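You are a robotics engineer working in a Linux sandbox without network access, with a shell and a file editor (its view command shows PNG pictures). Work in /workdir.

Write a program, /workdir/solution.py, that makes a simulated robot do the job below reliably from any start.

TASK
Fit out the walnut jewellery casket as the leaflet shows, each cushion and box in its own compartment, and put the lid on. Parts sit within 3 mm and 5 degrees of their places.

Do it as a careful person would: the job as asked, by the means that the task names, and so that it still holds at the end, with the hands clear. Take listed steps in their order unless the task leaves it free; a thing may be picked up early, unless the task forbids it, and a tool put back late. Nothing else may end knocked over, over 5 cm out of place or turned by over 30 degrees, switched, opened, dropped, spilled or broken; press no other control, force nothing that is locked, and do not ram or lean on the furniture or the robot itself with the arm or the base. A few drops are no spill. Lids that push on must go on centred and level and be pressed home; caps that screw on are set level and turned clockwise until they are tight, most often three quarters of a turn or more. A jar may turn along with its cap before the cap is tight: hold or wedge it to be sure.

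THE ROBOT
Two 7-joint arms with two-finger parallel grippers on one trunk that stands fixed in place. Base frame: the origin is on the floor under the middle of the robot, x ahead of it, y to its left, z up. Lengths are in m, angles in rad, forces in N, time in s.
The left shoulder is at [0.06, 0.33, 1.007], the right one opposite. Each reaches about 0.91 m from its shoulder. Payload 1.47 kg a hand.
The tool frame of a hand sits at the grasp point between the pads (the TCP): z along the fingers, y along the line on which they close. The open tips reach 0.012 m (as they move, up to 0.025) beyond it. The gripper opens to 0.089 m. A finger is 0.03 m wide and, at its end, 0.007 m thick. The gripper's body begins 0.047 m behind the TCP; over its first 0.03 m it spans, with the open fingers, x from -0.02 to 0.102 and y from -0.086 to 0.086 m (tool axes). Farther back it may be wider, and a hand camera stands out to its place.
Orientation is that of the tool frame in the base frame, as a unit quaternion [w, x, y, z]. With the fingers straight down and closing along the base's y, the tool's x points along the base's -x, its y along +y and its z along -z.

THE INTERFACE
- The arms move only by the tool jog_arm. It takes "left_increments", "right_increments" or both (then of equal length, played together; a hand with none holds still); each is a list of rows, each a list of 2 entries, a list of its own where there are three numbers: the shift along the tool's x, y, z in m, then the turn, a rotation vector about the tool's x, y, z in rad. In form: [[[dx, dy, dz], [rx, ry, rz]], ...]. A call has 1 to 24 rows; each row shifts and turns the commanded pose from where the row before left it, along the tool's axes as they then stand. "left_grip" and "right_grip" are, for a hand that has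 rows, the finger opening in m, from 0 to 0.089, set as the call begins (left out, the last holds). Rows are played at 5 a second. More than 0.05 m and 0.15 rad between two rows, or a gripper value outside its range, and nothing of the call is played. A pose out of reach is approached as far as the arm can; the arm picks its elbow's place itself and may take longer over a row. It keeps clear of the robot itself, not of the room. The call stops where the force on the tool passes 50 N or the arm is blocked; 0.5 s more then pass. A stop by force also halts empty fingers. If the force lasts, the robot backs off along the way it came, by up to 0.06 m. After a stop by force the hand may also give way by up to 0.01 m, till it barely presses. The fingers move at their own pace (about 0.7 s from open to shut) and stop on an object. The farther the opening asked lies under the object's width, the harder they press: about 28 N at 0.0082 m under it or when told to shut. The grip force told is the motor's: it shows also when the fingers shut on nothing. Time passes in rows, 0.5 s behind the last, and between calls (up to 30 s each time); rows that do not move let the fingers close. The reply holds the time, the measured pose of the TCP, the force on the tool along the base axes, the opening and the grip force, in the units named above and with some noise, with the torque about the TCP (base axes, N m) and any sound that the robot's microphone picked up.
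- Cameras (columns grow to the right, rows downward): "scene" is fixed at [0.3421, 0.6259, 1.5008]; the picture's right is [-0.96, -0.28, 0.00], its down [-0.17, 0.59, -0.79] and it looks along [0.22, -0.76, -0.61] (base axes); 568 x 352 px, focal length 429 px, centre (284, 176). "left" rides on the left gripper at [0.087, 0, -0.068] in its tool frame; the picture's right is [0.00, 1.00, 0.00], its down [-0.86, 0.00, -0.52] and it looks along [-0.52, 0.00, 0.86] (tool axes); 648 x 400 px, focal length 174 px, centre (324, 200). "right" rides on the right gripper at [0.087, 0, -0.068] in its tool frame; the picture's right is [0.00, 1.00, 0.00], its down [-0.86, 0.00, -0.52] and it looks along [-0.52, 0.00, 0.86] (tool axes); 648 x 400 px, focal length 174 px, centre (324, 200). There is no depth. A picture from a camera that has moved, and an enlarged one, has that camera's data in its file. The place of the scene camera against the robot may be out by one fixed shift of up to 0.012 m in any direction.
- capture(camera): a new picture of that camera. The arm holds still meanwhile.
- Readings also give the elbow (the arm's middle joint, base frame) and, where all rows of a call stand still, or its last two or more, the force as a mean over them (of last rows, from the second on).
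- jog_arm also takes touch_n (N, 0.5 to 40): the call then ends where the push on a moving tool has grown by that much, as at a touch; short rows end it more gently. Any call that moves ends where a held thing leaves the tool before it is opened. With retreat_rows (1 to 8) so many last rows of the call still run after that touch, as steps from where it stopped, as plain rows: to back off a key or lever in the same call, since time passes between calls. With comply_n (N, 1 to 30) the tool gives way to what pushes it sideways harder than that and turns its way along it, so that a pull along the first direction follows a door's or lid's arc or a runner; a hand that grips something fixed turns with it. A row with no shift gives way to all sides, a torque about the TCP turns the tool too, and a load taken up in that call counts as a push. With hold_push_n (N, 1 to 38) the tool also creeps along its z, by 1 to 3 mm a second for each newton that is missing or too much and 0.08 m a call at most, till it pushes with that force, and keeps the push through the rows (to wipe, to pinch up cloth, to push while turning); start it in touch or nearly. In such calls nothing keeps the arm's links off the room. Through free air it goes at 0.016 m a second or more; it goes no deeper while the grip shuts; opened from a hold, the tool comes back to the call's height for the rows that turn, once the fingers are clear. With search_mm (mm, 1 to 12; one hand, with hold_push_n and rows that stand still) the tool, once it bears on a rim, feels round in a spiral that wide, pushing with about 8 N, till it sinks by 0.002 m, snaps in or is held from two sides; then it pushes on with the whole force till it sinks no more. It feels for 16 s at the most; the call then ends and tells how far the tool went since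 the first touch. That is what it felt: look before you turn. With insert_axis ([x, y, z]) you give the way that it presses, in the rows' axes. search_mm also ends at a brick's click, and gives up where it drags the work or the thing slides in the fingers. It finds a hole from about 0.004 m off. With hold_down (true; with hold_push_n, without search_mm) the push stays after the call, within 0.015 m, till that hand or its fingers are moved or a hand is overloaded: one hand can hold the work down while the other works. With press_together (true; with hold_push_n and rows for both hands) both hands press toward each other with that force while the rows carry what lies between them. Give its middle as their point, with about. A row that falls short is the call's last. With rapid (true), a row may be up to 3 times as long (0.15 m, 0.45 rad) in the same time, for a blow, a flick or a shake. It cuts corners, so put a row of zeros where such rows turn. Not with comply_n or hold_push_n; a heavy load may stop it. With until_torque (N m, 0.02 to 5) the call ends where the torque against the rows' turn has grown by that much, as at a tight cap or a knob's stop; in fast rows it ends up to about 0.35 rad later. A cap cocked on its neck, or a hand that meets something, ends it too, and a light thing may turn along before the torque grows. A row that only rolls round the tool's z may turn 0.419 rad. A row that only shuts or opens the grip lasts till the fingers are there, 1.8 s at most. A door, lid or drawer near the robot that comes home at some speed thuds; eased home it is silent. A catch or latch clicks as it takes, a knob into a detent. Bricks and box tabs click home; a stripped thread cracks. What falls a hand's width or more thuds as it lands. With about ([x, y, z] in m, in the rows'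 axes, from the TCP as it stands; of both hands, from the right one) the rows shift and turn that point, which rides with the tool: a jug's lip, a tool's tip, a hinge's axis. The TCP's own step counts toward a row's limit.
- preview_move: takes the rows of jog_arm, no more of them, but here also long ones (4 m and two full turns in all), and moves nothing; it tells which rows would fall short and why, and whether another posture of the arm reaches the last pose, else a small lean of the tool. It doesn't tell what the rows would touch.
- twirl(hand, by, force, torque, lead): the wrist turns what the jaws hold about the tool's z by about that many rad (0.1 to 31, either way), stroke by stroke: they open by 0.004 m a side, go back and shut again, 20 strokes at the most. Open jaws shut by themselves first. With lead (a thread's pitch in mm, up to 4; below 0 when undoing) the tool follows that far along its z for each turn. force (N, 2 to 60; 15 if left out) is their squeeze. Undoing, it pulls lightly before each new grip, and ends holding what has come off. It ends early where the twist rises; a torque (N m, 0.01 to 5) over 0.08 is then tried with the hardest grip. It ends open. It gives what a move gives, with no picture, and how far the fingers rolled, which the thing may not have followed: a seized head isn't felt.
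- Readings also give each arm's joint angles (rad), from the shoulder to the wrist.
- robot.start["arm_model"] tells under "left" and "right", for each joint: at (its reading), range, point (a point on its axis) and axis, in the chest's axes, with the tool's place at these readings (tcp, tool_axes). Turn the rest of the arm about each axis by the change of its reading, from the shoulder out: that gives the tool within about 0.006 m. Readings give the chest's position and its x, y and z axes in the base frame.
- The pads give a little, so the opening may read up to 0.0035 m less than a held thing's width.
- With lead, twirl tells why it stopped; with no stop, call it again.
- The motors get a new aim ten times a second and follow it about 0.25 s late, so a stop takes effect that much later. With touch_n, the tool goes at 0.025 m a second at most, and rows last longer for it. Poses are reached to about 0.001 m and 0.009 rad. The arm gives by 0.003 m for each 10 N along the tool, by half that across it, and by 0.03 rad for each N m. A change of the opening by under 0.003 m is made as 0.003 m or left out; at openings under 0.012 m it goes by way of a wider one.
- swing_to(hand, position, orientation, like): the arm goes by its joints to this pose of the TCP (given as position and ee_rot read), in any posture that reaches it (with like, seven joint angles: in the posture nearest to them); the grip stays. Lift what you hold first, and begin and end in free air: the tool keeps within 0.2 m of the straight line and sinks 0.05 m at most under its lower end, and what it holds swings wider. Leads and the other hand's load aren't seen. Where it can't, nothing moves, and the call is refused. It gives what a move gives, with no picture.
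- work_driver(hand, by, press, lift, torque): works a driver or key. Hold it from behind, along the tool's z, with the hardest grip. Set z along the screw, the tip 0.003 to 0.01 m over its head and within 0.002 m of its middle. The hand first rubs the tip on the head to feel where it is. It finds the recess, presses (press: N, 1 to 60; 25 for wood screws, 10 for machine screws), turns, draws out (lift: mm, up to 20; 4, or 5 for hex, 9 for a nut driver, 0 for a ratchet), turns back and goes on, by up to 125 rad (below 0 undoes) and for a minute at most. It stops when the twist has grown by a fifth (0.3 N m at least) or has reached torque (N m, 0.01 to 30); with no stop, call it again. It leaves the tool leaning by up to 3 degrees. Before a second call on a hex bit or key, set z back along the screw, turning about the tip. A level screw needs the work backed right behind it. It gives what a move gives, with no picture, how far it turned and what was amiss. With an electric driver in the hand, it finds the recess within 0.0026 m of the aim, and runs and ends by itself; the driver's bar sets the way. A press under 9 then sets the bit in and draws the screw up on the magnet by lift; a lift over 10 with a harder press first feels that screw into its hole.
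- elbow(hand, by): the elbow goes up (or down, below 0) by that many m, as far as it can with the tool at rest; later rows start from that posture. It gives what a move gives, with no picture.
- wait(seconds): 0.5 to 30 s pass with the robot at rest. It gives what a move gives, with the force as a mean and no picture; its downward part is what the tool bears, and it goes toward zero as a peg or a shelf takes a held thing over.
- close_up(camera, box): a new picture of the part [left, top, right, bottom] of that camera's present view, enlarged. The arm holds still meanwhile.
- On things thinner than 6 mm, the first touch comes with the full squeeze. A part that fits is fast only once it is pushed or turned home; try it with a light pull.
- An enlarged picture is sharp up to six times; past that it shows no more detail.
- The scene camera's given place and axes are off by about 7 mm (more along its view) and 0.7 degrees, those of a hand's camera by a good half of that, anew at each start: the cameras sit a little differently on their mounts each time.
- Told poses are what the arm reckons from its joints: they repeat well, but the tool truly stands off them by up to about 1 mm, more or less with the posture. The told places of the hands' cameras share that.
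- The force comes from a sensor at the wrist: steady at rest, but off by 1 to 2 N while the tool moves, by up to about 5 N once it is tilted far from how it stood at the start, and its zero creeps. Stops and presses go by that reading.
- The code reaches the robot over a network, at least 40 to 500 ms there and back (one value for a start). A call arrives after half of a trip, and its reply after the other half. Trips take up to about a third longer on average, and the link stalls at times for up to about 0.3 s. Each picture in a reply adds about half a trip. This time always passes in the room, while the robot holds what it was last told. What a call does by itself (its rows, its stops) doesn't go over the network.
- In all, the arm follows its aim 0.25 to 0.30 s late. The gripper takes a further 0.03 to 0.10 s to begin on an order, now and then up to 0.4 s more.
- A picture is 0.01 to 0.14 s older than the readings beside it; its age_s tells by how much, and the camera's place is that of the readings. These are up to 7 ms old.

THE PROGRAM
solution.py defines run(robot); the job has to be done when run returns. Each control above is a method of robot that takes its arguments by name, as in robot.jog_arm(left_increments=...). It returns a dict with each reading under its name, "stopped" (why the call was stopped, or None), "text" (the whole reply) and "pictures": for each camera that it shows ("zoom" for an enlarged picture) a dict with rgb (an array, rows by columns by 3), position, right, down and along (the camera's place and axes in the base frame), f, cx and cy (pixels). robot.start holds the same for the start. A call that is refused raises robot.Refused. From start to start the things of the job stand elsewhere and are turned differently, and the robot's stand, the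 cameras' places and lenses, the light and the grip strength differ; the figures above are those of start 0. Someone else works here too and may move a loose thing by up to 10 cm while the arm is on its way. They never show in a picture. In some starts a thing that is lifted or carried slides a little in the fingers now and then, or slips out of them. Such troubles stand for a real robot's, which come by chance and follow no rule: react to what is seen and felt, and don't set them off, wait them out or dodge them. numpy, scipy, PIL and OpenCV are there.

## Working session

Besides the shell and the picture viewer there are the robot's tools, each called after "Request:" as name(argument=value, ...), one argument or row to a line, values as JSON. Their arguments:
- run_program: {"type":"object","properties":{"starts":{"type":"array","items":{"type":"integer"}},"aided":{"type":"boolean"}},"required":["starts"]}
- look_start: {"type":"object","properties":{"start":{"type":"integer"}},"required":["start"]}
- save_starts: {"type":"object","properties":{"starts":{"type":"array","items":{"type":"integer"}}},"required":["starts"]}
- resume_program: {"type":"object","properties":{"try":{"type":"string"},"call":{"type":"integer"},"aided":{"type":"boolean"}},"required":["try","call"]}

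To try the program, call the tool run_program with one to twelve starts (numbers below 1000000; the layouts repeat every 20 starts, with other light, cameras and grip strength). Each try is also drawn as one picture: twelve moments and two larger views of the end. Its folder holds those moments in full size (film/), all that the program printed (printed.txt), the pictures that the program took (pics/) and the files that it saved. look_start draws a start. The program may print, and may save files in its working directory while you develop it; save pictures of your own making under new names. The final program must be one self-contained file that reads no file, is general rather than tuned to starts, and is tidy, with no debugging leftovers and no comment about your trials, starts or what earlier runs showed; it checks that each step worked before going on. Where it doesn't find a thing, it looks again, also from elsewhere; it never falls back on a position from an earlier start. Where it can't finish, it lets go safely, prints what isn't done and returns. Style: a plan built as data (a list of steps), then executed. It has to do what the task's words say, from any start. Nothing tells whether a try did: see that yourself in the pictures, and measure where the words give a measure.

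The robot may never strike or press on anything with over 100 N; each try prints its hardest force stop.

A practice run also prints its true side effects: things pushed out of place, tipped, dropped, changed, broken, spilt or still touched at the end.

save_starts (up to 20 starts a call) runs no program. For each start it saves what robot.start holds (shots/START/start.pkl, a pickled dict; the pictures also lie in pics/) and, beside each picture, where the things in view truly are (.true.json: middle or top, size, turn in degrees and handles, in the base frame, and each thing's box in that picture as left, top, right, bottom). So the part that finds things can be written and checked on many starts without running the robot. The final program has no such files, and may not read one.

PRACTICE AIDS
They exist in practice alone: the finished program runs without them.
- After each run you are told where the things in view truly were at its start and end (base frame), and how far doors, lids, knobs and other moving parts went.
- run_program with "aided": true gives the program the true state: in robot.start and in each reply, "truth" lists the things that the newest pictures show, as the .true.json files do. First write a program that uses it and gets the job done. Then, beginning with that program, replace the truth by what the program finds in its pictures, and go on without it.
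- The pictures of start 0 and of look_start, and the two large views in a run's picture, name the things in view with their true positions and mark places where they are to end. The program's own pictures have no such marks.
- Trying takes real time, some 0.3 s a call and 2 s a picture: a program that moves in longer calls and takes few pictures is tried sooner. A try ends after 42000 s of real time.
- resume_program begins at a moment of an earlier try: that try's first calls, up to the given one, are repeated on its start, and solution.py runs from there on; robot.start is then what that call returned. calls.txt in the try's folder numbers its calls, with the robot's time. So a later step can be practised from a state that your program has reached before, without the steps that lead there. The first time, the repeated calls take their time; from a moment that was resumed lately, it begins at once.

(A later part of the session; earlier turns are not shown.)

```bash
cd /workdir && cat src/job.py
```

```text
# --------------------------------------------------------------------------
# The job
# --------------------------------------------------------------------------

@dataclass
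class Step:
    kind: Kind
    where: str
    place: tuple        # of the part's foot, in mm in the casket's frame
    turn: float = 0     # in degrees
    push: float = 0     # the force with which it is pressed home, in N

    def __str__(self):
        return f"{self.kind.name}, {self.where}"

    def goal(self, bench):
        return bench.casket.pose @ flat(np.multiply(self.place, MM), self.turn * DEG)


FRONT, BACK = -31.25, 31.25
PLAN = [
    Step(LONG_DIVIDER, "lengthwise", (0, 0, FLOOR), 90),
    Step(SHORT_DIVIDER, "right slots", (0, -50, FLOOR)),
    Step(SHORT_DIVIDER, "middle slots", (0, 0, FLOOR)),
    Step(SHORT_DIVIDER, "left slots", (0, 50, FLOOR)),
    Step(BLUE_CUSHION, "back right", (BACK, -75, FLOOR)),
    Step(BLUE_CUSHION, "front right", (FRONT, -75, FLOOR)),
    Step(RED_CUSHION, "back left", (BACK, 75, FLOOR)),
    Step(RED_CUSHION, "front left", (FRONT, 75, FLOOR)),
    Step(TEAL_BOX, "front, second from the left", (FRONT, 25, FLOOR)),
    Step(YELLOW_BOX, "back, third from the left", (BACK, -25, FLOOR)),
    Step(WHITE_BOX, "back, second from the left", (BACK, 25, FLOOR)),
    Step(LID, "on the rim", (0, 0, RIM - LID_LIP), push=20),
]

SMALL_KINDS = (RED_CUSHION, BLUE_CUSHION, TEAL_BOX, YELLOW_BOX, WHITE_BOX)
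ALL_KINDS = (LID, *SMALL_KINDS, LONG_DIVIDER, SHORT_DIVIDER)
SURVEY = [block((-150, 130), y, (0,)) for y in ((90, 440), (-140, 140), (-490, -140))]
OUTSKIRTS = [block((-190, 200), y, (0,)) for y in ((-620, -280), (-330, 10), (-10, 330), (250, 590))]
NUDGES = [(0, 0), (0.7, 0), (-0.7, 0), (0, 0.7), (0, -0.7), (1.4, 0), (-1.4, 0)]
SLIDES = [(along, 0, up, 0, tip, 0) for tip in (0, 6, -6, 14, -14)
          for along, up in ((0, 0), (0, -4), (5, 0), (-5, 0))]
GUIDED = {"divider": 5, "cushion": 24, "box": 10, "lid": 3.8}     # mm; from here on, its seat guides a part
DIVIDER_ENTRY = [(-0.9, 41, 5), (-0.9, 35.5, 5), (1.4, 35.5, 5), (1.4, 35.4, 5), (1.4, 30.5, 5), (0.5, 22, 0),
                 (0.5, -2.5, 0)]
TRIES = 8


def entry_path(kind, grasp):
    """The poses through which a part goes from over the rim into its place.

    A divider dips in with the end by the fingers first and backs that end
    against the wall, so that its far end cannot catch on the rim.
    """
    if kind.form != "divider":
        mouth = (LID_LIP if kind is LID else RIM - FLOOR) + 3
        return [grasp.goal @ frame(height * UP) for height in (mouth * MM, grasp.drop or -2.5 * MM)]
    near = np.copysign(kind.corners[:, 0].max(), grasp.tool[0, 3])
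    return [grasp.goal @ frame((near + np.sign(near) * back * MM, 0, height * MM), rot([0, rise * MM / near / 2, 0]))
            @ frame((-near, 0, 0)) for back, height, rise in DIVIDER_ENTRY]


class Fitter:
    def __init__(self, robot):
        self.arms = [Arm(robot, "right"), Arm(robot, "left")]
        self.bench = None
        self.held = None        # the part in the hand
        self.grasp = None
        self.in_hand = None     # its pose in the tool frame
        self.taken_from = None
        self.in_work = None     # the part last touched, until it is known to lie well

    # Getting ready

    def prepare(self):
        for arm in self.arms:
            arm.unwind()
            arm.set_white_balance()
        stock = {kind: sum(step.kind is kind for step in PLAN) for kind in ALL_KINDS}
        self.bench = Bench(self.locate_casket(), stock)
        self.locate_leaflet()
        for arm in self.arms:
            self.calibrate(arm)
        for area in SURVEY:
            self.scan(area, ALL_KINDS, 0.26)
        self.bench.note_holders()

    def locate_casket(self):
        arm = self.arms[0]
        for eye in ((0.57, 0.02, 1.12), (0.6, 0.12, 1.14), (0.6, -0.12, 1.14), (0.52, 0, 1.2)):
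            arm.move(arm.aimed(eye, hand_rotation(0, 25 * DEG)))
            base = find_casket(arm.look())
            if base is not None:
                return base
        raise Trouble("the casket was not found")

    def locate_leaflet(self):
        arm, bench = self.arms[0], self.bench
        for eye in ((-40, 0, 260), (-60, -80, 300), (-60, 60, 300)):
            self.travel(arm, arm.aimed(bench.at(*eye), hand_rotation(yaw_of(bench.base), 28 * DEG)))
            if bench.find_leaflet(arm.look()):
                return

    def calibrate(self, arm):
        bench, casket_views, finger_views = self.bench, [], []
        for x, y, heading, lean in ((-60, 10, 30, 30), (-100, 40, -20, 8), (-20, 40, -80, 30)):
            self.travel(arm, bench.base @ frame((x * MM, y * MM * arm.sign, 0.11),
                                                hand_rotation(heading * DEG * arm.sign, lean * DEG)))
            casket_views.append(arm.look(apply(bench.base, slab(80, 118, 0, RIM))))
        self.travel(arm, bench.base @ frame((0, -0.01 * arm.sign, 0.09), hand_rotation(-60 * DEG * arm.sign, 30 * DEG)))
        for gap in (15, 50):
            arm.set_grip(gap * MM)
            finger_views.append(arm.look(apply(arm.pose, slab(24, gap / 2 + 16, -14, 32))))
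        base = fit_mount(arm, bench.base, casket_views, finger_views)
        if arm is self.arms[0]:
            bench.base = bench.casket.pose = base
        arm.correction = bench.base @ inv(base)
        arm.rest()

    # Moving about

    def other(self, arm):
        return self.arms[arm is self.arms[0]]

    def nearest_arm(self, point):
        return min(self.arms, key=lambda arm: np.linalg.norm(arm.shoulder - point))

    def carry_height(self):
        """How high the held part goes: clear of the rim even if it has tipped in the fingers."""
        corners = apply(self.in_hand, self.held.kind.corners) - 0.02 * UP
        return (RIM + 9) * MM + 0.17 * np.linalg.norm(corners, axis=1).max()

    def travel(self, arm, goal, grip=None):
        """Go up, across and down to a pose, clear of everything on the bench."""
        gap, other = max(arm.gap, grip or 0), self.other(arm)
        holder = self.held and self.grasp.arm
        carried = holder is arm
        lowest = apply(self.in_hand, self.held.kind.skin) if carried else hand_skin(round(gap / MM))[0]
        level = self.carry_height() if carried else (RIM + 16) * MM
        solids = self.bench.obstacles(carried and self.held)
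        if holder is other:
            solids += hand_solids(other.pose, other.gap)
        if arm.skew > 0.9 and not carried:
            self.park(arm)

        def raised(pose, height):
            return shifted(pose, UP * max(0, height - self.bench.local(apply(pose, lowest))[:, 2].min()))

        def risk(route):
            poses = [pose for leg in zip(route, route[1:]) for pose in arm.between(*leg)][:-1]
            room = min([0.01] + [min(hand_clearance(pose, gap, solids), clearance(apply(pose, lowest), solids))
                                 for pose in poses])
            return (0.01 - room) / 0.005 + max([1] + [arm.strain(pose) for pose in poses]) - 1

        routes, detours = [], [0, -0.04, -0.08, -0.15]
        if carried:     # a part that slips should not land by the table's edge
            ends = self.bench.local([arm.pose[:3, 3], goal[:3, 3]])
            detours.insert(0, np.clip(-ends[:, 0].mean(), 0, 0.4 * np.ptp(ends[:, 1])))
        for rise, detour in itertools.product((0, 0.04), detours):
            first, last = raised(arm.pose, level + rise), raised(goal, level + rise)
            way = arm.between(first, last)
            route = [first, shifted(way[(len(way) - 1) // 2], (detour, 0, 0)), last]
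            routes.append((risk(route), route))
            if routes[-1][0] <= 0:
                break
        least, route = min(routes, key=lambda option: option[0])
        if least > 2:
            raise Trouble(f"there is no clear way for the {arm.side} arm")
        in_the_way = min(np.linalg.norm(pose[:2, 3] - other.pose[:2, 3]) for pose in route) < 0.25 \
            or arm.sign * (goal[1, 3] - other.pose[1, 3]) < 0.18
        if in_the_way and holder is not other:
            self.park(other)
        if grip is not None and np.linalg.norm(route[0][:3, 3] - arm.pose[:3, 3]) > 2 * MM:
            arm.move(route[0])
        arm.move(*route, goal, grip=grip, step=0.02 if carried else 0.035, turn=0.1 if carried else 0.14)

    def park(self, arm):
        if np.linalg.norm(arm.pose[:3, 3] - arm.parking[:3, 3]) > 0.02:
            lifted = shifted(arm.pose, UP * max(0, 0.12 - self.bench.local(arm.pose[:3, 3])[2]))
            back = (arm.parking[:3, 3] - lifted[:3, 3]) * 0.3
            arm.move(lifted, shifted(lifted, back), arm.parking, step=0.04, turn=0.14)
        if arm.skew > 0.2:
            arm.square_up()

    def go_over(self, arm, eye):
        """Bring a camera to a point above the bench, or as near to it as the arm can."""
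        inward = (arm.shoulder - eye) * (1, 1, 0)
        solids = self.bench.obstacles()
        for short, lean, turn in itertools.product(np.arange(0, 0.3, 0.025), (26, 34, 16), (0, 30, -30)):
            heading = (arm.outward(eye) + yaw_of(self.bench.base)) / 2 + turn * DEG
            pose = arm.aimed(eye + short * inward / np.linalg.norm(inward), hand_rotation(heading, lean * DEG))
            if arm.strain(pose) < 0.95 and hand_clearance(pose, FULL_OPEN, solids) > 15 * MM:
                return self.travel(arm, pose, FULL_OPEN)
        raise Trouble(f"the {arm.side} camera cannot get over the bench")

    def watcher(self, arm):
        """The other arm, brought to where it sees the casket from its own side."""
        other = self.other(arm)
        rotation = self.bench.base[:3, :3] @ rot([-20 * DEG * other.sign, 0, 0]) @ hand_rotation(0, 30 * DEG)
        pose = other.aimed(self.bench.at(-130, 330 * other.sign, 260), rotation)
        if np.linalg.norm(pose[:3, 3] - other.pose[:3, 3]) > 0.01:
            self.travel(other, pose, FULL_OPEN)
        return other

    # Finding and measuring

    def scan(self, area, kinds, height, arm=None):
        """Look at an area of the casket's frame from two places. Gives the parts found there."""
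        middle = apply(self.bench.base, area.mean(axis=0))
        arm = arm or self.nearest_arm(middle)
        shown = area + np.sign(area - area.mean(axis=0)) * (0.04, 0.04, 0) + 0.02 * UP
        views = []
        for offset in ((-0.06, -0.035 * arm.sign, height), (0, 0.035 * arm.sign, height)):
            self.go_over(arm, middle + offset)
            views.append(arm.look(apply(self.bench.base, shown)))
        return self.bench.update(views, area, kinds)

    def hunt(self, kind, near, margin, *hints):
        """Look from four sides for a part that lies anyhow, within `margin` mm of a point. Gives it, or None."""
        bench, arm, views = self.bench, self.nearest_arm(near), []
        x, y, _ = bench.local(near) / MM
        half = margin + kind.corners[:, :2].max() / MM
        xs, ys = np.clip((x - half, x + half), -200, 240), (y - half, y + half)
        for back, aside in ((100, -70), (100, 70), (0, 60), (0, -60)):
            self.go_over(arm, bench.at(x - back, y + aside, 200 + margin / 3))
            views.append(arm.look(apply(bench.base, block(xs, ys, (0, RIM)))))
        seats = [seat for seat in self.open_seats(kind) if np.linalg.norm(seat[:3, 3] - near) < margin * MM]
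        pose = find_stray(views, kind, bench, block(xs, ys, (-16, 110)), [*hints, *seats])
        if pose is None:
            return None
        bench.things.append(Thing(kind, pose, stray=True))
        return bench.things[-1]

    def inspect(self, thing, arm):
        """Look closely at where a part was last seen. Gives it as it lies now, or None."""
        if thing.stray:
            self.bench.things.remove(thing)
            return self.hunt(thing.kind, thing.middle, 45, thing.pose)
        corners = self.bench.local(thing.corners) / MM
        area = block(*zip(corners.min(axis=0)[:2] - 35, corners.max(axis=0)[:2] + 35), (0,))
        found = self.scan(area, dict.fromkeys((*SMALL_KINDS, thing.kind)), 0.2, arm)
        if thing in self.bench.things:
            self.bench.things.remove(thing)
        return min((other for other in found if other.kind is thing.kind),
                   key=lambda other: np.linalg.norm(other.middle - thing.middle), default=None)

    def handiest(self, kind, goal):
        """The loose part to take next, and the arm for it. One that lies on the casket comes first."""
        choices = []
        for thing in self.bench.loose(kind):
            grasp = choose_grasp(self.bench, self.arms, thing, goal)
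            clear_of_casket = not any(map(self.bench.in_casket, apply(thing.pose, kind.skin)))
            choices.append(((clear_of_casket, grasp.cost if grasp else np.inf), thing, grasp and grasp.arm))
        return min(choices, key=lambda choice: choice[0])[1:]

    def find(self, kind, goal):
        """A loose part of this kind, freshly measured. The search widens until one is found."""
        bench, last_seen, areas = self.bench, goal[:3, 3], SURVEY + OUTSKIRTS
        for _ in range(16):
            if bench.loose(kind):
                thing, arm = self.handiest(kind, goal)
                fresh = self.inspect(thing, arm)
                if fresh:
                    return fresh
                if np.linalg.norm(thing.middle - last_seen) > 10 * MM:
                    self.hunt(kind, thing.middle, 120)
                last_seen = thing.middle
            elif areas:
                areas.sort(key=lambda area: -np.linalg.norm(area.mean(axis=0) - bench.local(last_seen)))
                area = areas.pop()
                self.scan(area, ALL_KINDS, 0.26)
                if not bench.loose(kind):
                    self.hunt(kind, apply(bench.base, area.mean(axis=0)), 150)
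        raise Hopeless(f"no {kind.name} was found")

    def still_there(self, arm, thing):
        """Measure a part from close by. False if it is not where it was."""
        view = arm.look(thing.corners)
        view.hand += hand_solids(self.other(arm).pose, self.other(arm).gap)
        spread = (2, 2, 2 if self.held else 0.4, 0.3, 0.3, 2)
        fit = fit_outline([view], thing.kind.patches, thing.pose, spread, self.bench.screens(thing),
                          about=frame(thing.middle))
        if fit.quality > 0.55:
            thing.pose = fit.pose
        return fit.quality > 0.55

    def casket_views(self, arm, thing):
        """Pictures of the casket and a part from both hands, their poses set right by the casket."""
        bench, casket, views, qualities = self.bench, self.bench.casket, [], []
        for viewer in [arm] if thing.kind is LID else [arm, self.watcher(arm)]:
            view = viewer.look(np.vstack([casket.corners, thing.corners]))
            if viewer is not arm:
                view.hand += hand_solids(arm.pose, arm.gap)
            fit = fit_outline([view], CASKET.patches, casket.pose, (2, 2, 2, 0.2, 0.2, 0.5),
                              bench.parts(thing) + thing.solids(), about=casket.pose @ RIM_CENTRE)
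            qualities += [fit.quality] * int(fit.seen > 0.3)
            if fit.quality > 0.6:
                view.pose = casket.pose @ inv(fit.pose) @ view.pose
            if fit.quality > 0.6 or viewer is arm:
                views.append(view)
        if max(qualities, default=1) < 0.5:
            raise Trouble("the casket is not where it was")
        return views

    def check_casket(self):
        """Look at the casket from two places, and follow it if it has shifted."""
        bench, casket, views = self.bench, self.bench.casket, []
        arm = self.nearest_arm(casket.middle)
        for offset in ((-0.07, -0.04, 0.23), (0, 0.04, 0.23)):
            self.go_over(arm, casket.middle + offset)
            views.append(arm.look(apply(casket.pose, slab(130, 170, 0, RIM))))
        pose = refind_casket(views, casket.pose, bench.parts())
        if pose is not None and np.abs(casket.offsets(pose)).max() > 5 * MM:
            bench.move_casket(pose)

    # Handling

    def take(self, thing, grasp):
        """Close the fingers on a part, having seen that it is between them."""
        arm = grasp.arm
        self.travel(arm, grasp.at(thing.pose, 0.03), grasp.opening)
        if not self.still_there(arm, thing):
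            raise Trouble(f"the {thing.kind.name} is not where it was")
        arm.lower_to(grasp.at(thing.pose, 0.02), (5, 0))
        if arm.feel(grasp.at(thing.pose), force=4, step=3 * MM) \
                and np.linalg.norm((arm.pose - grasp.at(thing.pose))[:3, 3]) > 1.5 * MM:
            arm.mishaps.append(grasp.at(thing.pose, 0.03))
            raise Trouble(f"the fingers met something at the {thing.kind.name}")
        if not self.still_there(arm, thing):
            raise Trouble(f"the {thing.kind.name} is not between the fingers")
        arm.move(grasp.at(thing.pose))
        arm.set_grip(grasp.width - 8.5 * MM)
        if abs(arm.gap - grasp.width) > 3 * MM:
            arm.set_grip(grasp.opening)
            arm.mishaps.append(grasp.at(thing.pose, 0.03))
            raise Trouble(f"the fingers did not close on the {thing.kind.name}")
        self.held, self.grasp, self.in_hand = thing, grasp, inv(grasp.tool)

    def pick(self, thing, grasp):
        self.take(thing, grasp)
        self.in_work, self.taken_from = thing, thing.pose
        grasp.arm.move(shifted(grasp.arm.pose, 0.02 * UP), step=0.005)

    def hand_over(self, thing, first, second):
        """Pick a part up with one hand, hold it out, and take it with the other."""
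        for arm in self.arms:
            self.park(arm)
        self.pick(thing, first)
        self.travel(first.arm, first.goal @ inv(self.in_hand))
        self.measure_held(loose=True)
        self.travel(second.arm, second.at(thing.pose, STAND_OFF), second.opening)
        try:
            self.take(thing, second)
            first.arm.set_grip(first.width + 10 * MM)
        finally:
            idle = first if self.grasp is second else second
            idle.arm.move(shifted(idle.arm.pose, thing.pose[:3, :3] @ idle.way * STAND_OFF), step=0.01)
            self.park(idle.arm)

    def measure_held(self, loose=False):
        """Find how the part has slid between the pads; if it is held `loose`, also how it has rolled."""
        grasp, arm, thing = self.grasp, self.grasp.arm, self.held
        if arm.gap < grasp.width - 3 * MM:
            raise Trouble(f"the {thing.kind.name} has left the fingers")
        thing.pose = arm.pose @ self.in_hand
        views = self.casket_views(arm, thing)
        closing, up = np.array([0, -1, 0]), grasp.way @ grasp.tool[:3, :3]
        pads = arm.pose @ frame(0.02 * UP, np.column_stack([np.cross(closing, up), closing, up]))
        pivot = inv(thing.pose) @ pads
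        spread = (3, 1.5, 3, 10 if loose else 0.1, 4, 5 if thing.kind.knobbed else 0.5)
        starts = [(pads @ from_twist(UNITS * slide) @ inv(pivot), spread) for slide in SLIDES]
        screens = self.bench.screens(thing)
        fit = best_fit(views, thing.kind.patches, starts, screens, 0.72, pivot)
        fit = fit_outline(views, thing.kind.patches, fit.pose, spread, screens, (1, 0.7, 0.5), fit.pose @ pivot)
        if fit.quality < 0.5:
            raise Trouble(f"the {thing.kind.name} does not show in the fingers")
        thing.pose, self.in_hand = fit.pose, inv(arm.pose) @ fit.pose

    def line_up(self, pose):
        """Bring the held part to a pose over the casket, by sight."""
        arm, thing = self.grasp.arm, self.held
        for _ in range(3):
            arm.lower_to(pose @ inv(self.in_hand), (9, 6, 3, 0))
            self.measure_held()
            if np.abs(thing.offsets(pose))[:, :2].max() < 0.8 * MM:
                break
        if thing.offsets(pose)[:, 2].mean() > 3 * MM:
            raise Trouble(f"something is in the way of the {thing.kind.name}")

    def insert(self):
        """Lower the held part into its place, or at least so far that its seat guides it."""
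        arm, grasp, kind = self.grasp.arm, self.grasp, self.held.kind
        above = shifted(entry_path(kind, grasp)[0], (self.carry_height() - (RIM + 3) * MM) * UP)
        self.travel(arm, above @ inv(self.in_hand))
        self.measure_held()
        for nudge in NUDGES:
            mouth, *way_in = [pose @ frame((*np.multiply(nudge, MM), 0)) for pose in entry_path(kind, grasp)]
            self.line_up(mouth)
            arm.feel(*(pose @ inv(self.in_hand) for pose in way_in), force=8 if kind.form == "divider" else 5)
            if (arm.pose @ self.in_hand - grasp.goal)[2, 3] < max(GUIDED[kind.form] * MM, grasp.drop + 1.5 * MM):
                return
            arm.move(mouth @ inv(self.in_hand), step=0.005)
        raise Trouble(f"the {kind.name} does not go in")

    def put_down(self, pose):
        arm = self.grasp.arm
        self.travel(arm, shifted(pose, 0.035 * UP) @ inv(self.in_hand))
        arm.feel(shifted(pose, -5 * MM * UP) @ inv(self.in_hand), force=4)

    def release(self):
        arm, thing = self.grasp.arm, self.held
        thing.pose, self.held = arm.pose @ self.in_hand, None
        arm.set_grip(self.grasp.width + RELEASE_PLAY)
        arm.rise(0.045)

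    def measure_seated(self, arm, thing, goal):
        """Find how a part lies that was let go at its goal."""
        divider = thing.kind.form == "divider"
        spread = (0.2 if divider else 3, 3, 6, 5, 5, 3)     # a divider's ends are hidden in the slots
        lies = [(0, 0), (8, 0), (16, 0), (24, 0)] + [(12, 7), (12, -7), (18, 14), (18, -14)] * divider
        starts = [(goal @ from_twist(UNITS * (0, 0, height, 0, pitch, 0)), spread) for height, pitch in lies]
        views = self.casket_views(arm, Thing(thing.kind, goal))
        fit = best_fit(views, thing.kind.crown or thing.kind.patches, starts, self.bench.screens(thing), 0.7)
        if fit.quality < (0.55 if divider else 0.4):
            raise Trouble(f"the {thing.kind.name} does not show in its place")
        thing.pose = fit.pose

    def press(self, arm, thing, force):
        """Push a part down with the shut fingers, towards the side where it stands highest."""
        top = thing.kind.corners.max(axis=0)
        aside = 0.5 * top[:2] * np.sign(thing.pose[2, :2]) * (np.abs(thing.pose[2, :2]) * top[:2] > 0.7 * MM)
        tool = tips_on(apply(thing.pose, (*(aside * (not thing.kind.knobbed)), top[2])), arm.pose[:3, :3])
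        arm.move(shifted(tool, 0.015 * UP), grip=0)
        arm.feel(shifted(tool, -0.03 * UP), force=force)
        arm.rise(0.045)

    def push_clear(self, thing):
        """Slide a part that no hand can take a little way towards more room."""
        choice = choose_push(self.bench, self.arms, thing)
        if not choice:
            raise Trouble(f"no hand can get at the {thing.kind.name}")
        arm, tool, shift = choice
        self.travel(arm, shifted(tool, 0.03 * UP), 0)
        thing.stray = True
        arm.mishaps.append(arm.pose)
        arm.feel(tool, shifted(tool, shift), force=4)
        arm.rise(0.045)

    def confirm(self, arm, thing, goal, push):
        """See that a released part sits in its place, pressing it home if it needs a `push` or stands proud."""
        for force in (push, 6, 14, 25):
            if force:
                self.press(arm, thing, force)
            self.measure_seated(arm, thing, goal)
            if thing.sits_at(goal):
                thing.pose, thing.placed = goal, True
                return
        raise Trouble(f"the {thing.kind.name} does not sit in its place")

    def empty_hands(self):
        """Lay down what is still held, and lift the hands clear."""
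        if self.held:
            arm = self.grasp.arm
            arm.rest()
            if arm.gap > self.grasp.width - 3 * MM:
                arm.rise(0.04)
                place = set_down_place(self.bench, self.grasp, self.held)
                try:
                    self.put_down(self.taken_from if place is None else place)
                except Trouble:
                    arm.feel(shifted(arm.pose, -0.2 * UP), force=4, step=4 * MM)
            self.release()
        for arm in self.arms:
            height = self.bench.local(arm.pose[:3, 3])[2]
            if height < 0.09:
                arm.rise(0.1 - height)

    def recover(self):
        """After something went wrong, free the hands and see what became of the part."""
        self.empty_hands()
        thing, self.in_work = self.in_work, None
        if thing:
            self.bench.things.remove(thing)
            self.hunt(thing.kind, thing.middle, 120)
            self.check_casket()

    # The steps

    def is_done(self, step):
        return any(thing.placed and thing.kind is step.kind
                   and np.allclose(thing.pose[:3, 3], step.goal(self.bench)[:3, 3]) for thing in self.bench.things)

    def open_seats(self, kind):
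        return [step.goal(self.bench) for step in PLAN if step.kind is kind and not self.is_done(step)]

    def settle(self, thing, push):
        """Finish a part that has fallen into a place of its kind. False if it lies in none."""
        for seat, turn in itertools.product(self.open_seats(thing.kind), (np.eye(4), HALF_TURN)):
            seat = seat @ turn
            if thing.sits_at(seat) and not push:
                thing.pose, thing.placed = seat, True
                return True
            if np.all(np.abs(thing.offsets(seat)) < (5 * MM, 5 * MM, (GUIDED[thing.kind.form] + 2) * MM)):
                grasps = towards(seat, self.arms, top_holds(thing.kind))
                grasp = next(clear_at_goal(grasps, self.bench, thing.kind, self.bench.obstacles(thing)), grasps[0])
                self.travel(grasp.arm, grasp.at(grasp.goal, grasp.drop + 0.05), grasp.width + RELEASE_PLAY)
                self.in_work = thing
                self.confirm(grasp.arm, thing, seat, push)
                return True
        return False

    def attempt(self, step):
        """Bring a part to its place, or else to where it is better to take."""
        goal = step.goal(self.bench)
        thing = self.find(step.kind, goal)
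        if self.settle(thing, step.push):
            return
        grasps = choose_moves(self.bench, self.arms, thing, goal)
        if not grasps:
            self.push_clear(thing)
            return
        if len(grasps) > 1:
            self.hand_over(thing, *grasps)
        else:
            self.pick(thing, *grasps)
        if np.allclose(self.grasp.goal[:3, 3], goal[:3, 3]):
            self.insert()
            self.release()
            self.confirm(self.grasp.arm, thing, self.grasp.goal, step.push)
        else:
            self.put_down(self.grasp.goal)
            self.release()

    def carry_out(self, step):
        for arm in self.arms:
            arm.mishaps.clear()
        for number in range(TRIES):
            if self.is_done(step):
                return
            try:
                if number:
                    self.recover()
                self.attempt(step)
                self.in_work = None
            except Trouble as trouble:
                print(f"{step}: {trouble}")
        if not self.is_done(step):
            raise Hopeless(f"gave up after {TRIES} tries")


def run(robot):
    fitter = Fitter(robot)
    todo = list(PLAN)
    try:
        fitter.prepare()
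        while todo:
            fitter.carry_out(todo[0])
            todo.pop(0)
        print("The casket is fitted out and its lid is on.")
    except (Trouble, Hopeless, robot.Refused) as trouble:
        print(f"Stopped: {trouble}. Not done: {'; '.join(map(str, todo))}")
    if fitter.bench:
        fitter.empty_hands()
        for arm in fitter.arms:
            with contextlib.suppress(Trouble):
                fitter.park(arm)
```

Request:
run_program(
  starts=[156,150],
)

```text
start 156: the program ran to its end; ended at 1271 s after 550 calls; force stops 0; side effects: none; picture: runs/024_start156/film.png
truly, at the start (base frame, m): long divider middle [0.654, -0.207, 0.839], turned -96.0 degrees; short divider middle [0.606, -0.167, 0.839], turned -96.0 degrees; short divider middle [0.551, -0.161, 0.839], turned -96.0 degrees; short divider middle [0.497, -0.155, 0.839], turned -96.0 degrees; ring cushion middle [0.486, -0.26, 0.839], turned -96.0 degrees; ring cushion middle [0.63, -0.364, 0.839], turned -54.0 degrees; ring cushion middle [0.575, -0.269, 0.839], turned -96.0 degrees; ring cushion middle [0.486, -0.351, 0.839], turned 115.0 degrees; enamel earring box middle [0.541, 0.378, 0.839], turned -100.0 degrees; enamel earring box middle [0.531, 0.281, 0.839], turned -42.0 degrees; enamel earring box middle [0.496, -0.039, 0.839], turned -7.0 degrees; glazed casket lid middle [0.652, 0.306, 0.842], turned -96.0 degrees; walnut jewellery casket middle [0.615, 0.053, 0.846], turned -96.0 degrees; casket work board middle [0.588, 0.026, 0.822], turned -96.0 degrees
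truly, at the end (base frame, m): long divider middle [0.616, 0.053, 0.845], turned -96.0 degrees; short divider middle [0.611, 0.004, 0.845], turned 174.0 degrees; short divider middle [0.616, 0.053, 0.845], turned -6.0 degrees; short divider middle [0.514, 0.113, 0.839], turned 84.0 degrees; ring cushion middle [0.486, -0.26, 0.839], turned -96.0 degrees; ring cushion middle [0.63, -0.364, 0.839], turned -54.0 degrees; ring cushion middle [0.575, -0.269, 0.839], turned -96.0 degrees; ring cushion middle [0.486, -0.351, 0.839], turned 115.0 degrees; enamel earring box middle [0.541, 0.378, 0.839], turned -100.0 degrees; enamel earring box middle [0.531, 0.281, 0.839], turned -42.0 degrees; enamel earring box middle [0.496, -0.039, 0.839], turned -7.0 degrees; glazed casket lid middle [0.652, 0.306, 0.842], turned -96.0 degrees; rose face cloth middle [0.531, -0.59, 0.815], its own corners [[0.627, -0.736, 0.815], [0.676, -0.502, 0.815], [0.441, -0.449, 0.815], [0.391, -0.683, 0.815]], 100% lying open
truly, parts that move: wide middle drawer slides from 0 (shut) to 240 (open) mm: 0 at the start, 0 to 0 on the way, 0 at the end; hair dryer switch turns from 0 (shut) to 50 (open) degrees: -0 at the start, -0 to -0 on the way, -0 at the end; curling wand switch turns from 0 (shut) to 50 (open) degrees: -0 at the start, -0 to -0 on the way, -0 at the end; roller drawer slides from 0 (shut) to 240 (open) mm: 0 at the start, 0 to 0 on the way, 0 at the end
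short divider, right slots: DROP at 0.55
short divider, middle slots: DROP at 0.60
short divider, left slots: the short divider does not show in the fingers
short divider, left slots: DROP at 0.85
short divider, left slots: the short divider does not go in
Stopped: gave up after 8 tries. Not done: short divider, left slots; blue cushion, back right; blue

start 150: the program ran to its end; ended at 1007 s after 474 calls; force stops 0; side effects: none; picture: runs/024_start150/film.png
truly, at the start (base frame, m): long divider middle [0.754, -0.19, 0.846], turned -96.0 degrees; short divider middle [0.706, -0.15, 0.846], turned -96.0 degrees; short divider middle [0.651, -0.145, 0.846], turned -96.0 degrees; short divider middle [0.596, -0.139, 0.846], turned -96.0 degrees; ring cushion middle [0.586, -0.244, 0.846], turned -96.0 degrees; ring cushion middle [0.674, -0.341, 0.846], turned 69.0 degrees; ring cushion middle [0.676, -0.262, 0.846], turned -96.0 degrees; ring cushion middle [0.579, -0.315, 0.846], turned -96.0 degrees; enamel earring box middle [0.639, 0.448, 0.847], turned 16.0 degrees; enamel earring box middle [0.618, 0.264, 0.847], turned -58.0 degrees; enamel earring box middle [0.618, 0.18, 0.847], turned -6.0 degrees; glazed casket lid middle [0.751, 0.323, 0.849], turned -96.0 degrees; rose face cloth middle [0.632, -0.573, 0.822], its own corners [[0.728, -0.719, 0.822], [0.777, -0.485, 0.822], [0.541, -0.433, 0.822], [0.492, -0.667, 0.822]], 100% lying open
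truly, at the end (base frame, m): long divider middle [0.715, 0.071, 0.852], turned -96.0 degrees; short divider middle [0.72, 0.121, 0.852], turned 174.0 degrees; short divider middle [0.715, 0.071, 0.852], turned 174.0 degrees; short divider middle [0.71, 0.021, 0.852], turned -6.0 degrees; ring cushion middle [0.586, -0.244, 0.846], turned -96.0 degrees; ring cushion middle [0.674, -0.341, 0.846], turned 69.0 degrees; ring cushion middle [0.738, -0.007, 0.852], turned -95.0 degrees; ring cushion middle [0.579, -0.315, 0.846], turned -96.0 degrees; enamel earring box middle [0.639, 0.448, 0.847], turned 16.0 degrees; enamel earring box middle [0.618, 0.264, 0.847], turned -58.0 degrees; enamel earring box middle [0.618, 0.18, 0.847], turned -6.0 degrees; glazed casket lid middle [0.751, 0.323, 0.849], turned -96.0 degrees; rose face cloth middle [0.632, -0.573, 0.822], its own corners [[0.728, -0.719, 0.822], [0.777, -0.485, 0.822], [0.541, -0.433, 0.822], [0.492, -0.667, 0.822]], 100% lying open
truly, parts that move: wide middle drawer slides from 0 (shut) to 240 (open) mm: 0 at the start, 0 to 0 on the way, 0 at the end; curling wand switch turns from 0 (shut) to 50 (open) degrees: -0 at the start, -0 to -0 on the way, -0 at the end; roller drawer slides from 0 (shut) to 240 (open) mm: 0 at the start, 0 to 0 on the way, 0 at the end
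short divider, right slots: DROP at 0.95
short divider, middle slots: DROP at 0.56
short divider, left slots: DROP at 0.47
blue cushion, back right: DROP at 0.52
Stopped: test over. Not done: blue cushion, front right; red cushion, back left; red cushion, front
```

```bash
cd /workdir && cat src/arm.py src/grasp.py; cat lg.sh
```

```text
# --------------------------------------------------------------------------
# One arm with its gripper and camera
# --------------------------------------------------------------------------

WRIST_BACK = 0.247      # from the TCP back to the level of the wrist centre
WRIST_SIDE = 0.076      # from the tool's axis out to the wrist centre
WRIST_REACH = 0.640     # shoulder to wrist, a little short of a straight arm
UPPER_ARM, FOREARM, FOREARM_SKEW = 0.298, 0.351, 0.222
ELBOW_UP = [-0.25, -0.5, 0.0, 2.2, 0.0, 1.3, 0.0]
FULL_OPEN = 0.089
STILL = [[0.0, 0.0, 0.0], [0.0, 0.0, 0.0]]


class Trouble(Exception):
    """A step did not go as planned."""


class Hopeless(Exception):
    """A step cannot be done, and trying again will not help."""


def tip_length(gap):
    """How far the finger tips stand beyond the TCP; they swing on links."""
    return np.sqrt(0.055 ** 2 - (gap / 2 - 0.009) ** 2) - 0.0299


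def heading_of(pose):
    return np.arctan2(pose[0, 1], -pose[1, 1])


class Arm:
    def __init__(self, robot, side):
        self.robot = robot
        self.side = side
        start = robot.start
        self.shoulder = np.add(start["chest position"], start["arm_model"][side]["point"][0])
        self.sign = np.sign(self.shoulder[1])
        self.parking = frame((0.34, 0.4 * self.sign, 1.08), hand_rotation(0, 10 * DEG))
        self.correction = np.eye(4)     # from the poses that this arm tells to those that both agree on
        self.mishaps = []               # poses at which the step in work has failed
        self._read(start)
        picture = start["pictures"][side]
        self.lens = View(picture)
        self.told_mount = inv(self.pose) @ self.lens.told
        self.mount = self.told_mount.copy()
        self.balance = np.ones(3, np.float32)

    def _read(self, reply):
        side = self.side
        w, x, y, z = reply[side + "_ee_rot"]
        self.pose = self.correction @ frame(reply[side + "_position"], Rotation.from_quat([x, y, z, w]).as_matrix())
        self.force = np.array(reply[side + "_contact_force"])
        self.torque = np.array(reply[side + "_torque"])
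        self.gap = reply[side + "_finger_gap"]
        self.squeeze = reply[side + "_finger_force"]
        self.joints = reply[side + "_joint angles"]
        self.stopped = reply["stopped"]

    def strain(self, pose):
        """How near a pose comes to the arm's limits: 0 is easy, over 1 is out of bounds."""
        axis = pose[:3, 2]
        line = pose[:3, 3] - WRIST_BACK * axis - self.shoulder
        across = line - (line @ axis) * axis
        wrist = line - WRIST_SIDE * across / np.linalg.norm(across)
        span = np.linalg.norm(wrist)
        droop = np.arccos(np.clip((FOREARM ** 2 + span ** 2 - UPPER_ARM ** 2) / (2 * FOREARM * span), -1, 1))
        pitch = np.arcsin(wrist[2] / span) - droop - FOREARM_SKEW
        bearing = np.arctan2(wrist[1], wrist[0])
        forearm = rot(UP * bearing) @ [np.cos(pitch), 0, np.sin(pitch)] @ pose[:3, :3]
        roll, bend = abs(np.arctan2(forearm[1], forearm[0])), np.arccos(forearm[2])
        failed_here = any(np.abs((pose - mishap) * (1, 1, 1, 5)).max() < 0.13 for mishap in self.mishaps)
        return max(float(failed_here), 1 + (span - WRIST_REACH) / 0.04, 1 + (roll - 2.5) / 0.8,
                   1 + (abs(self.twist(pose)) - 2.5) / 0.8, 1 + (0.4 - bend) / 0.3)

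    def outward(self, position):
        return np.arctan2(position[1] - self.shoulder[1], position[0] - self.shoulder[0])

    def twist(self, pose):
        """About how far the last joint stands from the middle of its range."""
        return wrap(heading_of(pose) - self.outward(pose[:3, 3] - WRIST_BACK * pose[:3, 2]))

    def _heading(self, pose):
        return self.outward(pose[:3, 3] - WRIST_BACK * pose[:3, 2]) + self.twist(pose)

    def between(self, start, end, step=0.03, turn=0.12):
        """Poses along a straight line, turning the way that the last joint allows."""
        first, last = self._heading(start), self._heading(end)
        lean = rot(-UP * first) @ start[:3, :3]
        change = rotvec(lean.T @ rot(-UP * last) @ end[:3, :3])
        shift = end[:3, 3] - start[:3, 3]
        count = int(max(np.linalg.norm(shift) / step,
                        (abs(last - first) + np.linalg.norm(change)) / turn)) + 1
        return [frame(start[:3, 3] + t * shift,
                      rot(UP * (first + t * (last - first))) @ lean @ rot(t * change))
                for t in np.arange(1, count + 1) / count]

    def jog(self, rows, grip=None, **options):
        if grip is not None:
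            options[self.side + "_grip"] = float(np.clip(grip, 0, FULL_OPEN))
        for first in range(0, len(rows), 24):
            options[self.side + "_increments"] = rows[first:first + 24]
            self._read(self.robot.jog_arm(**options))
            if self.stopped:
                return

    def _rows(self, poses, step, turn):
        rows, last = [], self.pose
        for goal in poses:
            for pose in self.between(last, goal, step, turn):
                twist = to_twist(inv(last) @ pose)
                rows.append([twist[:3].tolist(), twist[3:].tolist()])
                last = pose
        return rows

    def move(self, *poses, grip=None, step=0.03, turn=0.12):
        """Go through these poses in free air."""
        self.jog(self._rows(poses, step, turn) + [STILL] * 2, grip)
        if self.stopped:
            raise Trouble(f"the {self.side} arm was stopped: {self.stopped}")
        if np.linalg.norm(self.pose[:3, 3] - poses[-1][:3, 3]) > 0.006:
            self.mishaps.append(poses[-1])
            raise Trouble(f"the {self.side} arm fell short of its aim")

    def rise(self, height, step=0.01):
        """Go straight up, as far as the arm can."""
        self.jog(self._rows([shifted(self.pose, height * UP)], step, 0.1))

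    def lower_to(self, pose, heights):
        """Come down in stages, each of which takes out what the joints lagged in the one before."""
        for height in heights:
            self.move(shifted(pose, height * MM * UP), step=0.005, turn=0.04)

    def feel(self, *poses, force, step=2 * MM):
        """Go slowly through these poses. True if a touch ended the move."""
        self.jog(self._rows(poses, step, 0.02), touch_n=force)
        return bool(self.stopped)

        self.jog([STILL] * 4, opening)

    def rest(self):
        self._read(self.robot.wait(seconds=0.5))

    def unwind(self):
        """Go to the parking place, rolling the hand so that its camera faces outward."""
        model = self.robot.start["arm_model"][self.side]
        shift = (self.parking[:3, 3] - self.pose[:3, 3]) @ self.pose[:3, :3]
        self.jog([[(shift / 16).tolist(), STILL[1]]] * 16)
        angle = -self.joints[6] * np.sign(np.dot(model["axis"][6], model["tool_axes"][2]))
        self.jog([[STILL[0], [0.0, 0.0, float(angle / 12)]]] * 12)
        self.move(self.parking)
        self.square_up()

    @property
    def skew(self):
        """How far the elbow has wandered aside, which ends with the shoulder at its stop."""
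        return abs(self.joints[2])

    def square_up(self):
        """At the parking place, bring the elbow back over the line from shoulder to wrist."""
        x, y, z, w = Rotation.from_matrix(self.parking[:3, :3]).as_quat().tolist()
        with contextlib.suppress(self.robot.Refused):
            self._read(self.robot.swing_to(hand=self.side, position=self.parking[:3, 3].tolist(),
                                           orientation=[w, x, y, z], like=ELBOW_UP))

    def aimed(self, eye, rotation):
        """The pose of the tool that puts its camera at `eye`."""
        return frame(eye - rotation @ self.mount[:3, 3], rotation)

    def look(self, points=None):
        """A picture from the hand, enlarged to hold `points` if they are given."""
        if points is None:
            picture = self.robot.capture(camera=self.side)["pictures"][self.side]
        else:
            box = self.lens.box_around(apply(inv(self.pose @ self.mount), points))
            picture = self.robot.close_up(camera=self.side, box=box)["pictures"]["zoom"]
        return View(picture, self)

    def set_white_balance(self):
        """Take most of the colour cast out, by the white gripper body at the picture's foot."""
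        rgb = self.look().rgb
        rows, columns = rgb.shape[:2]
        white = np.median(rgb[-rows // 8:, columns // 3:-columns // 3], axis=(0, 1))
        self.balance = self.balance * (white.max() / white) ** 0.7
# --------------------------------------------------------------------------
# Choosing a hand and a way to hold a part
# --------------------------------------------------------------------------

HALF_TURN = flat((0, 0, 0), np.pi)
SIDES = [frame(rotation=turn.round()) for turn in Rotation.create_group("O").as_matrix()]
LEANS = (0, 10, 20, 27, 34, 40, -10)
ROOMS = ((2.5 * MM, 14 * MM), (1.5 * MM, 8 * MM), (0.5 * MM, 5 * MM))   # round the hand, and between the fingers
RELEASE_PLAY = 6 * MM
STAND_OFF = 0.08        # how far from a part that is handed over each hand comes in and backs out


@dataclass(eq=False)
class Grasp:
    tool: np.ndarray            # the TCP in the part's frame
    way: np.ndarray             # the side of the part from which the hand comes
    width: float
    cost: float
    arm: Arm = None
    opening: float = None
    goal: np.ndarray = None     # where the hand takes the part
    drop: float = 0.0           # how far above its goal the part is let go

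    def at(self, pose, distance=0.0):
        """The TCP for a part at this pose, with the hand still `distance` away."""
        return pose @ shifted(self.tool, distance * self.way)


@functools.lru_cache(maxsize=None)
def hand_skin(gap_mm):
    fingers, rest = hand_blocks(gap_mm * MM)
    return (np.vstack([skin_points(corners, 4) for corners in fingers]),
            np.vstack([skin_points(corners, 16) for corners in rest]))


def hand_solids(tool, gap):
    return [Solid(corners, tool) for group in hand_blocks(gap) for corners in group]


def hand_clearance(tool, gap, solids):
    """The room round the hand, its bulkier parts counting as 4 mm nearer than they are."""
    fingers, rest = hand_skin(round(gap / MM))
    return min(clearance(apply(tool, fingers), solids), clearance(apply(tool, rest), solids) - 4 * MM)


def tips_on(spot, rotation):
    """The pose of the tool in which the lowest part of the shut fingers is on a spot."""
    tips = hand_skin(0)[0] @ rotation.T
    return frame(spot - tips[tips[:, 2] < tips[:, 2].min() + MM].mean(axis=0), rotation)


def leaning_holds(side, x, tip, heading, width, penalty, leans):
    """Grasps from above in the frame `side`, with the pads' lowest corner at the height `tip` (mm, degrees)."""
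    for lean in leans:
        to_low_corner = np.clip(lean * 0.4, -10, 10) * MM
        rise = (15 * MM - abs(to_low_corner)) * abs(np.sin(lean * DEG))
        tool = frame((x * MM, 0, tip * MM + rise), hand_rotation(heading * DEG, lean * DEG)) \
            @ frame((to_low_corner, 0, -tip_length(width * MM)))
        yield Grasp(side @ tool, side[:3, 2], width * MM, penalty + abs(lean - 5) / 70)


def top_holds(kind, leans=LEANS):
    """The ways to hold a part that allow it to be put in its place."""
    if kind.form == "divider":
        spots = [(x, 15, heading, 5, abs(x) / 300) for x in (-75, -40, -27, 27, 40, 75) for heading in (0, 180)
                 if abs(x) in ((27, 75) if kind is LONG_DIVIDER else (27, 40))]
    elif kind.form == "cushion":
        spots = [(0, 19, 0, 43, 0), (0, 19, 180, 43, 0), (0, 16, 90, 55.5, 0.25), (0, 16, 270, 55.5, 0.25)]
    else:
        tip, width = (21.5, 12.8) if kind.form == "box" else (19, 22)
        spots = [(0, tip, heading, width, 0) for heading in range(0, 360, 15)]
    return [hold for spot in spots for hold in leaning_holds(np.eye(4), *spot, leans)]


def side_holds(thing):
    """The ways to hold a fallen part by its body, whichever of its sides is up.

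    A divider may also be taken aslant, by two opposite edges, where one of these lies too low for a square grip.
    """
    body, holds = thing.kind.bulk[0], []
    slants = (0, 8, -8, 16, -16, 24, -24) if thing.kind.form == "divider" else (0,)
    for side, slant in itertools.product(SIDES, np.array(slants) * DEG):
        length, width, height = np.ptp(body, axis=0) @ np.abs(side[:3, :3]) / MM
        turned = frame(body.mean(axis=0), side[:3, :3] @ rot([slant, 0, 0]))
        if max(width, height) < 60 and (width > height or not slant) \
                and tilt_of(thing.pose @ turned) <= tilt_of(thing.pose @ side) < 55 * DEG:
            cos, sin = np.cos(slant), abs(np.sin(slant))
            spots = np.linspace(-0.4, 0.4, 2 * round(length / 22) + 1)
            for along, bite in itertools.product(spots, (11, 7, 4.2, 3.2)):
                holds += leaning_holds(turned, along * length, (height * cos - width * sin) / 2 - bite, 0,
                                       width * cos + height * sin, abs(along) / 2 + 3 / bite + 2 * sin,
                                       (0, 15, 30, 45, -15))
    return holds


def comfort(arm, tool):
    """The cost of a pose of the hand at the bench; infinite if the arm should not go there."""
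    strain = arm.strain(tool) if tool[2, 2] < -0.65 else 1
    return strain ** 3 / 2 if strain < 1 else np.inf


def with_pick_cost(grasps, thing):
    """Those grasps that their arms can reach where the part lies, the easiest first."""
    grasps = [replace(grasp, cost=grasp.cost + comfort(grasp.arm, grasp.at(thing.pose, 0.03))
                      + max(0, -grasp.arm.sign * thing.pose[1, 3])) for grasp in grasps]
    return sorted((grasp for grasp in grasps if grasp.cost < np.inf), key=lambda grasp: grasp.cost)


def towards(goal, arms, holds):
    """The grasps with which an arm can reach a goal, either way round, the easiest first."""
    grasps = [replace(hold, arm=arm, goal=end, cost=hold.cost + comfort(arm, hold.at(end, 0.045)))
              for hold, arm, end in itertools.product(holds, arms, (goal, goal @ HALF_TURN))]
    return sorted((grasp for grasp in grasps if grasp.cost < np.inf), key=lambda grasp: grasp.cost)


def clear_at_pick(grasps, bench, thing):
    """Those grasps that have room where the part lies, the roomy ones first."""
    solids, ground = bench.obstacles(thing), bench.ground()
    for (room, play), grasp in itertools.product(ROOMS, grasps):
        if hand_clearance(grasp.at(thing.pose), grasp.width + play, ground) > 0 and all(
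                hand_clearance(grasp.at(thing.pose, distance), grasp.width + play, solids) > room
                for distance in (0, 0.012, 0.03)) and hand_clearance(grasp.at(thing.pose), grasp.width, solids) > room:
            yield replace(grasp, opening=grasp.width + play, cost=grasp.cost - room / MM)


def clear_at_goal(grasps, bench, kind, solids):
    """Those grasps that have room at their goal. A cushion is let go with the fingers over the rim."""
    for grasp in grasps:
        drop = 0.0
        if kind.form == "cushion" and bench.in_casket(grasp.goal[:3, 3]):
            tips = bench.local(apply(grasp.at(grasp.goal), hand_skin(round(grasp.width / MM))[0]))
            drop = (RIM + 1.6) * MM - tips[:, 2].min()
        if hand_clearance(grasp.at(grasp.goal, drop), grasp.width + RELEASE_PLAY, solids) > 1.2 * MM:
            yield replace(grasp, drop=drop)


def choose_grasp(bench, arms, thing, goal, holds=None):
    """The easiest grasp that takes a part from where it lies to `goal`, or None."""
    solids = bench.obstacles(thing)
    grasps = with_pick_cost(towards(goal, arms, holds or top_holds(thing.kind)), thing)
    return next(clear_at_goal(clear_at_pick(grasps, bench, thing), bench, thing.kind, solids), None)


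def meeting_pose(bench, solids, first, second):
    """Where a part can pass from one hand to the other, each coming from its own side; or None."""
    across = first.tool[:3, 2] - second.tool[:3, 2]
    square = Rotation.align_vectors([(0, second.arm.sign, 0)], [across])[0].as_matrix()
    between_hands = frame(-(first.tool[:3, 3] + second.tool[:3, 3]) / 2)
    poses = [frame(bench.at(-45, y, 0), rot(UP * yaw * DEG) @ rot([0, spin * DEG, 0]) @ square) @ between_hands
             for y, yaw, spin in itertools.product((0, -80, 80), (0, -30, 30), range(0, 360, 15))]

    def effort(pose):
        tools = [(grasp.arm, grasp.at(pose, distance)) for grasp in (first, second) for distance in (0, STAND_OFF)]
        if any(tool[2, 2] > 0.1 or abs(tool[2, 1]) > 0.8 or arm.strain(tool) > 0.75 for arm, tool in tools):
            return np.inf
        return sum(arm.strain(tool) ** 2 + (1 + tool[2, 2]) ** 2 + abs(arm.twist(tool)) / 10 for arm, tool in tools)

    poses.sort(key=lambda pose: effort(shifted(pose, 0.125 * UP)))
    for pose, height in itertools.product(poses[:10], (0.1, 0.125, 0.15)):
        pose = shifted(pose, height * UP)
        if effort(pose) < np.inf and all(hand_clearance(grasp.at(pose), FULL_OPEN, solids) > 12 * MM
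                                         for grasp in (first, second)):
            return pose
    return None


def choose_hand_over(bench, arms, thing, goal):
    """One grasp that lifts a part off its side and holds it out, and one that takes it on to `goal`; or None."""
    solids = bench.obstacles(thing)
    onward = {arm: list(clear_at_goal(towards(goal, [arm], top_holds(thing.kind)), bench, thing.kind, solids))
              for arm in arms}
    lifts = with_pick_cost([replace(hold, arm=arm) for hold in side_holds(thing) for arm in arms], thing)
    for first in clear_at_pick(lifts, bench, thing):
        giver = [solid for distance, play in ((0, 0), (0, 10 * MM), (0.025, 10 * MM))
                 for solid in hand_solids(first.at(np.eye(4), distance), first.width + play)]
        for second in onward[arms[first.arm is arms[0]]][:40]:
            second = replace(second, opening=second.width + 14 * MM)
            if first.way @ second.way < 0.5 and first.tool[:3, 2] @ second.tool[:3, 2] < 0.4 and all(
                    hand_clearance(second.at(np.eye(4), distance), second.opening, giver) > 4 * MM
                    for distance in (0, 0.02, 0.04)):
                pose = meeting_pose(bench, solids, first, second)
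                if pose is not None:
                    return replace(first, goal=pose), second
    return None


def free_spots(bench, thing, near, up=UP):
    """Poses on the mat where there is room for a part with its side `up` on top, nearest to `near` first."""
    solids = bench.screens(thing) + bench.blocks
    over_board = Solid(np.vstack([BOARD, BOARD + UP]), bench.base)
    lie = inv(max(SIDES, key=lambda side: side[:3, 2] @ up))
    lie = shifted(lie, -apply(lie, thing.kind.corners)[:, 2].min() * UP)
    spots = [bench.at(x, y, 0) for x in (-108, -70, -15, 40) for y in range(-390, 340, 40)]
    for spot in sorted(spots, key=lambda spot: np.linalg.norm(spot - near)):
        poses = [flat(spot, yaw_of(bench.base) + turn * DEG) @ lie for turn in range(0, 180, 30)]
        for pose in sorted(poses, key=lambda pose: abs(wrap(yaw_of(pose) - yaw_of(thing.pose), np.pi))):
            skin = apply(pose, thing.kind.skin)
            if over_board.distance(skin).max() < 0 and clearance(skin, solids) > 3 * MM:
                yield pose


def way_stations(bench, arms, thing, goal):
    """Free spots on the mat from which a part can be brought to `goal`."""
    for spot in itertools.islice(free_spots(bench, thing, bench.at(-70, 0, 0)), 40):
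        start, thing.pose = thing.pose, spot
        onward = choose_grasp(bench, arms, thing, goal)
        thing.pose = start
        if onward:
            yield spot


def choose_moves(bench, arms, thing, goal):
    """The one or two grasps that bring a part to `goal`, or else to a way station; or None."""
    for target in itertools.chain([goal], itertools.islice(way_stations(bench, arms, thing, goal), 12)):
        grasp = choose_grasp(bench, arms, thing, target)
        grasps = [grasp] if grasp else tilt_of(thing.pose) > 35 * DEG and choose_hand_over(bench, arms, thing, target)
        if grasps:
            return grasps
    return None


def choose_push(bench, arms, thing):
    """An arm, its pose with the shut fingers behind a part, and a shift that gives the part more room; or None."""
    tall, solids = bench.screens(thing), bench.obstacles(thing)
    skin = apply(thing.pose, thing.kind.skin)

    def crowding(way):
        high, low = (np.min([solid.distance(skin + 0.02 * way) for solid in group], axis=0)
                     for group in (tall, bench.blocks))
        towards_edge = abs(bench.local(thing.middle + 0.02 * way) - BOARD.mean(axis=0))[0]
        return np.exp(-high / 0.02).mean() + (min(high.min(), low.min()) < -1.5 * MM) + (towards_edge / 0.12) ** 2

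    hands = [(arm, hand_rotation(heading * DEG, lean * DEG))
             for lean, heading, arm in itertools.product((0, 20, 35), range(-120, 121, 30), arms)]
    hands.sort(key=lambda hand: comfort(hand[0], tips_on(thing.middle + 0.03 * UP, hand[1])))
    for way in sorted((rot(UP * angle * DEG)[:, 0] for angle in range(0, 360, 15)), key=crowding)[:10]:
        in_line = skin[np.abs((skin - thing.middle) @ np.cross(UP, way)) < 4 * MM]
        edge = max(in_line, key=lambda point: point @ (UP - way))
        for back, (arm, rotation) in itertools.product((18, 11, 6, 3), hands):
            tool, shift = tips_on(edge - (back * way + 3 * UP) * MM, rotation), (20 + back) * MM * way
            if comfort(arm, shifted(tool, 0.03 * UP)) < np.inf and hand_clearance(tool, 0, thing.solids()) > MM \
                    and all(hand_clearance(shifted(tool, share * shift), 0, solids) > 0.5 * MM
                            for share in (0, 0.3, 0.6, 1)):
                return arm, tool, shift
    return None


def set_down_place(bench, grasp, thing):
    """The nearest free spot on which the part in a hand can be laid, or None."""
    solids = bench.obstacles(thing)
    for spot in free_spots(bench, thing, grasp.arm.pose[:3, 3], grasp.way):
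        for pose in (spot, flat(spot[:3, 3], np.pi) @ frame(rotation=spot[:3, :3])):
            if comfort(grasp.arm, grasp.at(pose, 0.07)) < np.inf \
                    and hand_clearance(grasp.at(pose), grasp.width + RELEASE_PLAY, solids) > 2 * MM:
                return pose
    return None
#!/bin/bash
# lg.sh rundir... : short story of a run
for d in "$@"; do echo "== $d"; grep -E "STEP|TROUBLE|HUNT|HANDOVER| pick " $d/log.txt | sed -E 's/ t[0-9]+\]/]/; s/\.0([],])/\1/g; s/([0-9])\.[0-9]+([],])/\1\2/g; s/, /,/g; s/ drop [0-9.]+//; s/(short|long) divider//' | cut -c1-${W:-125}; done
```

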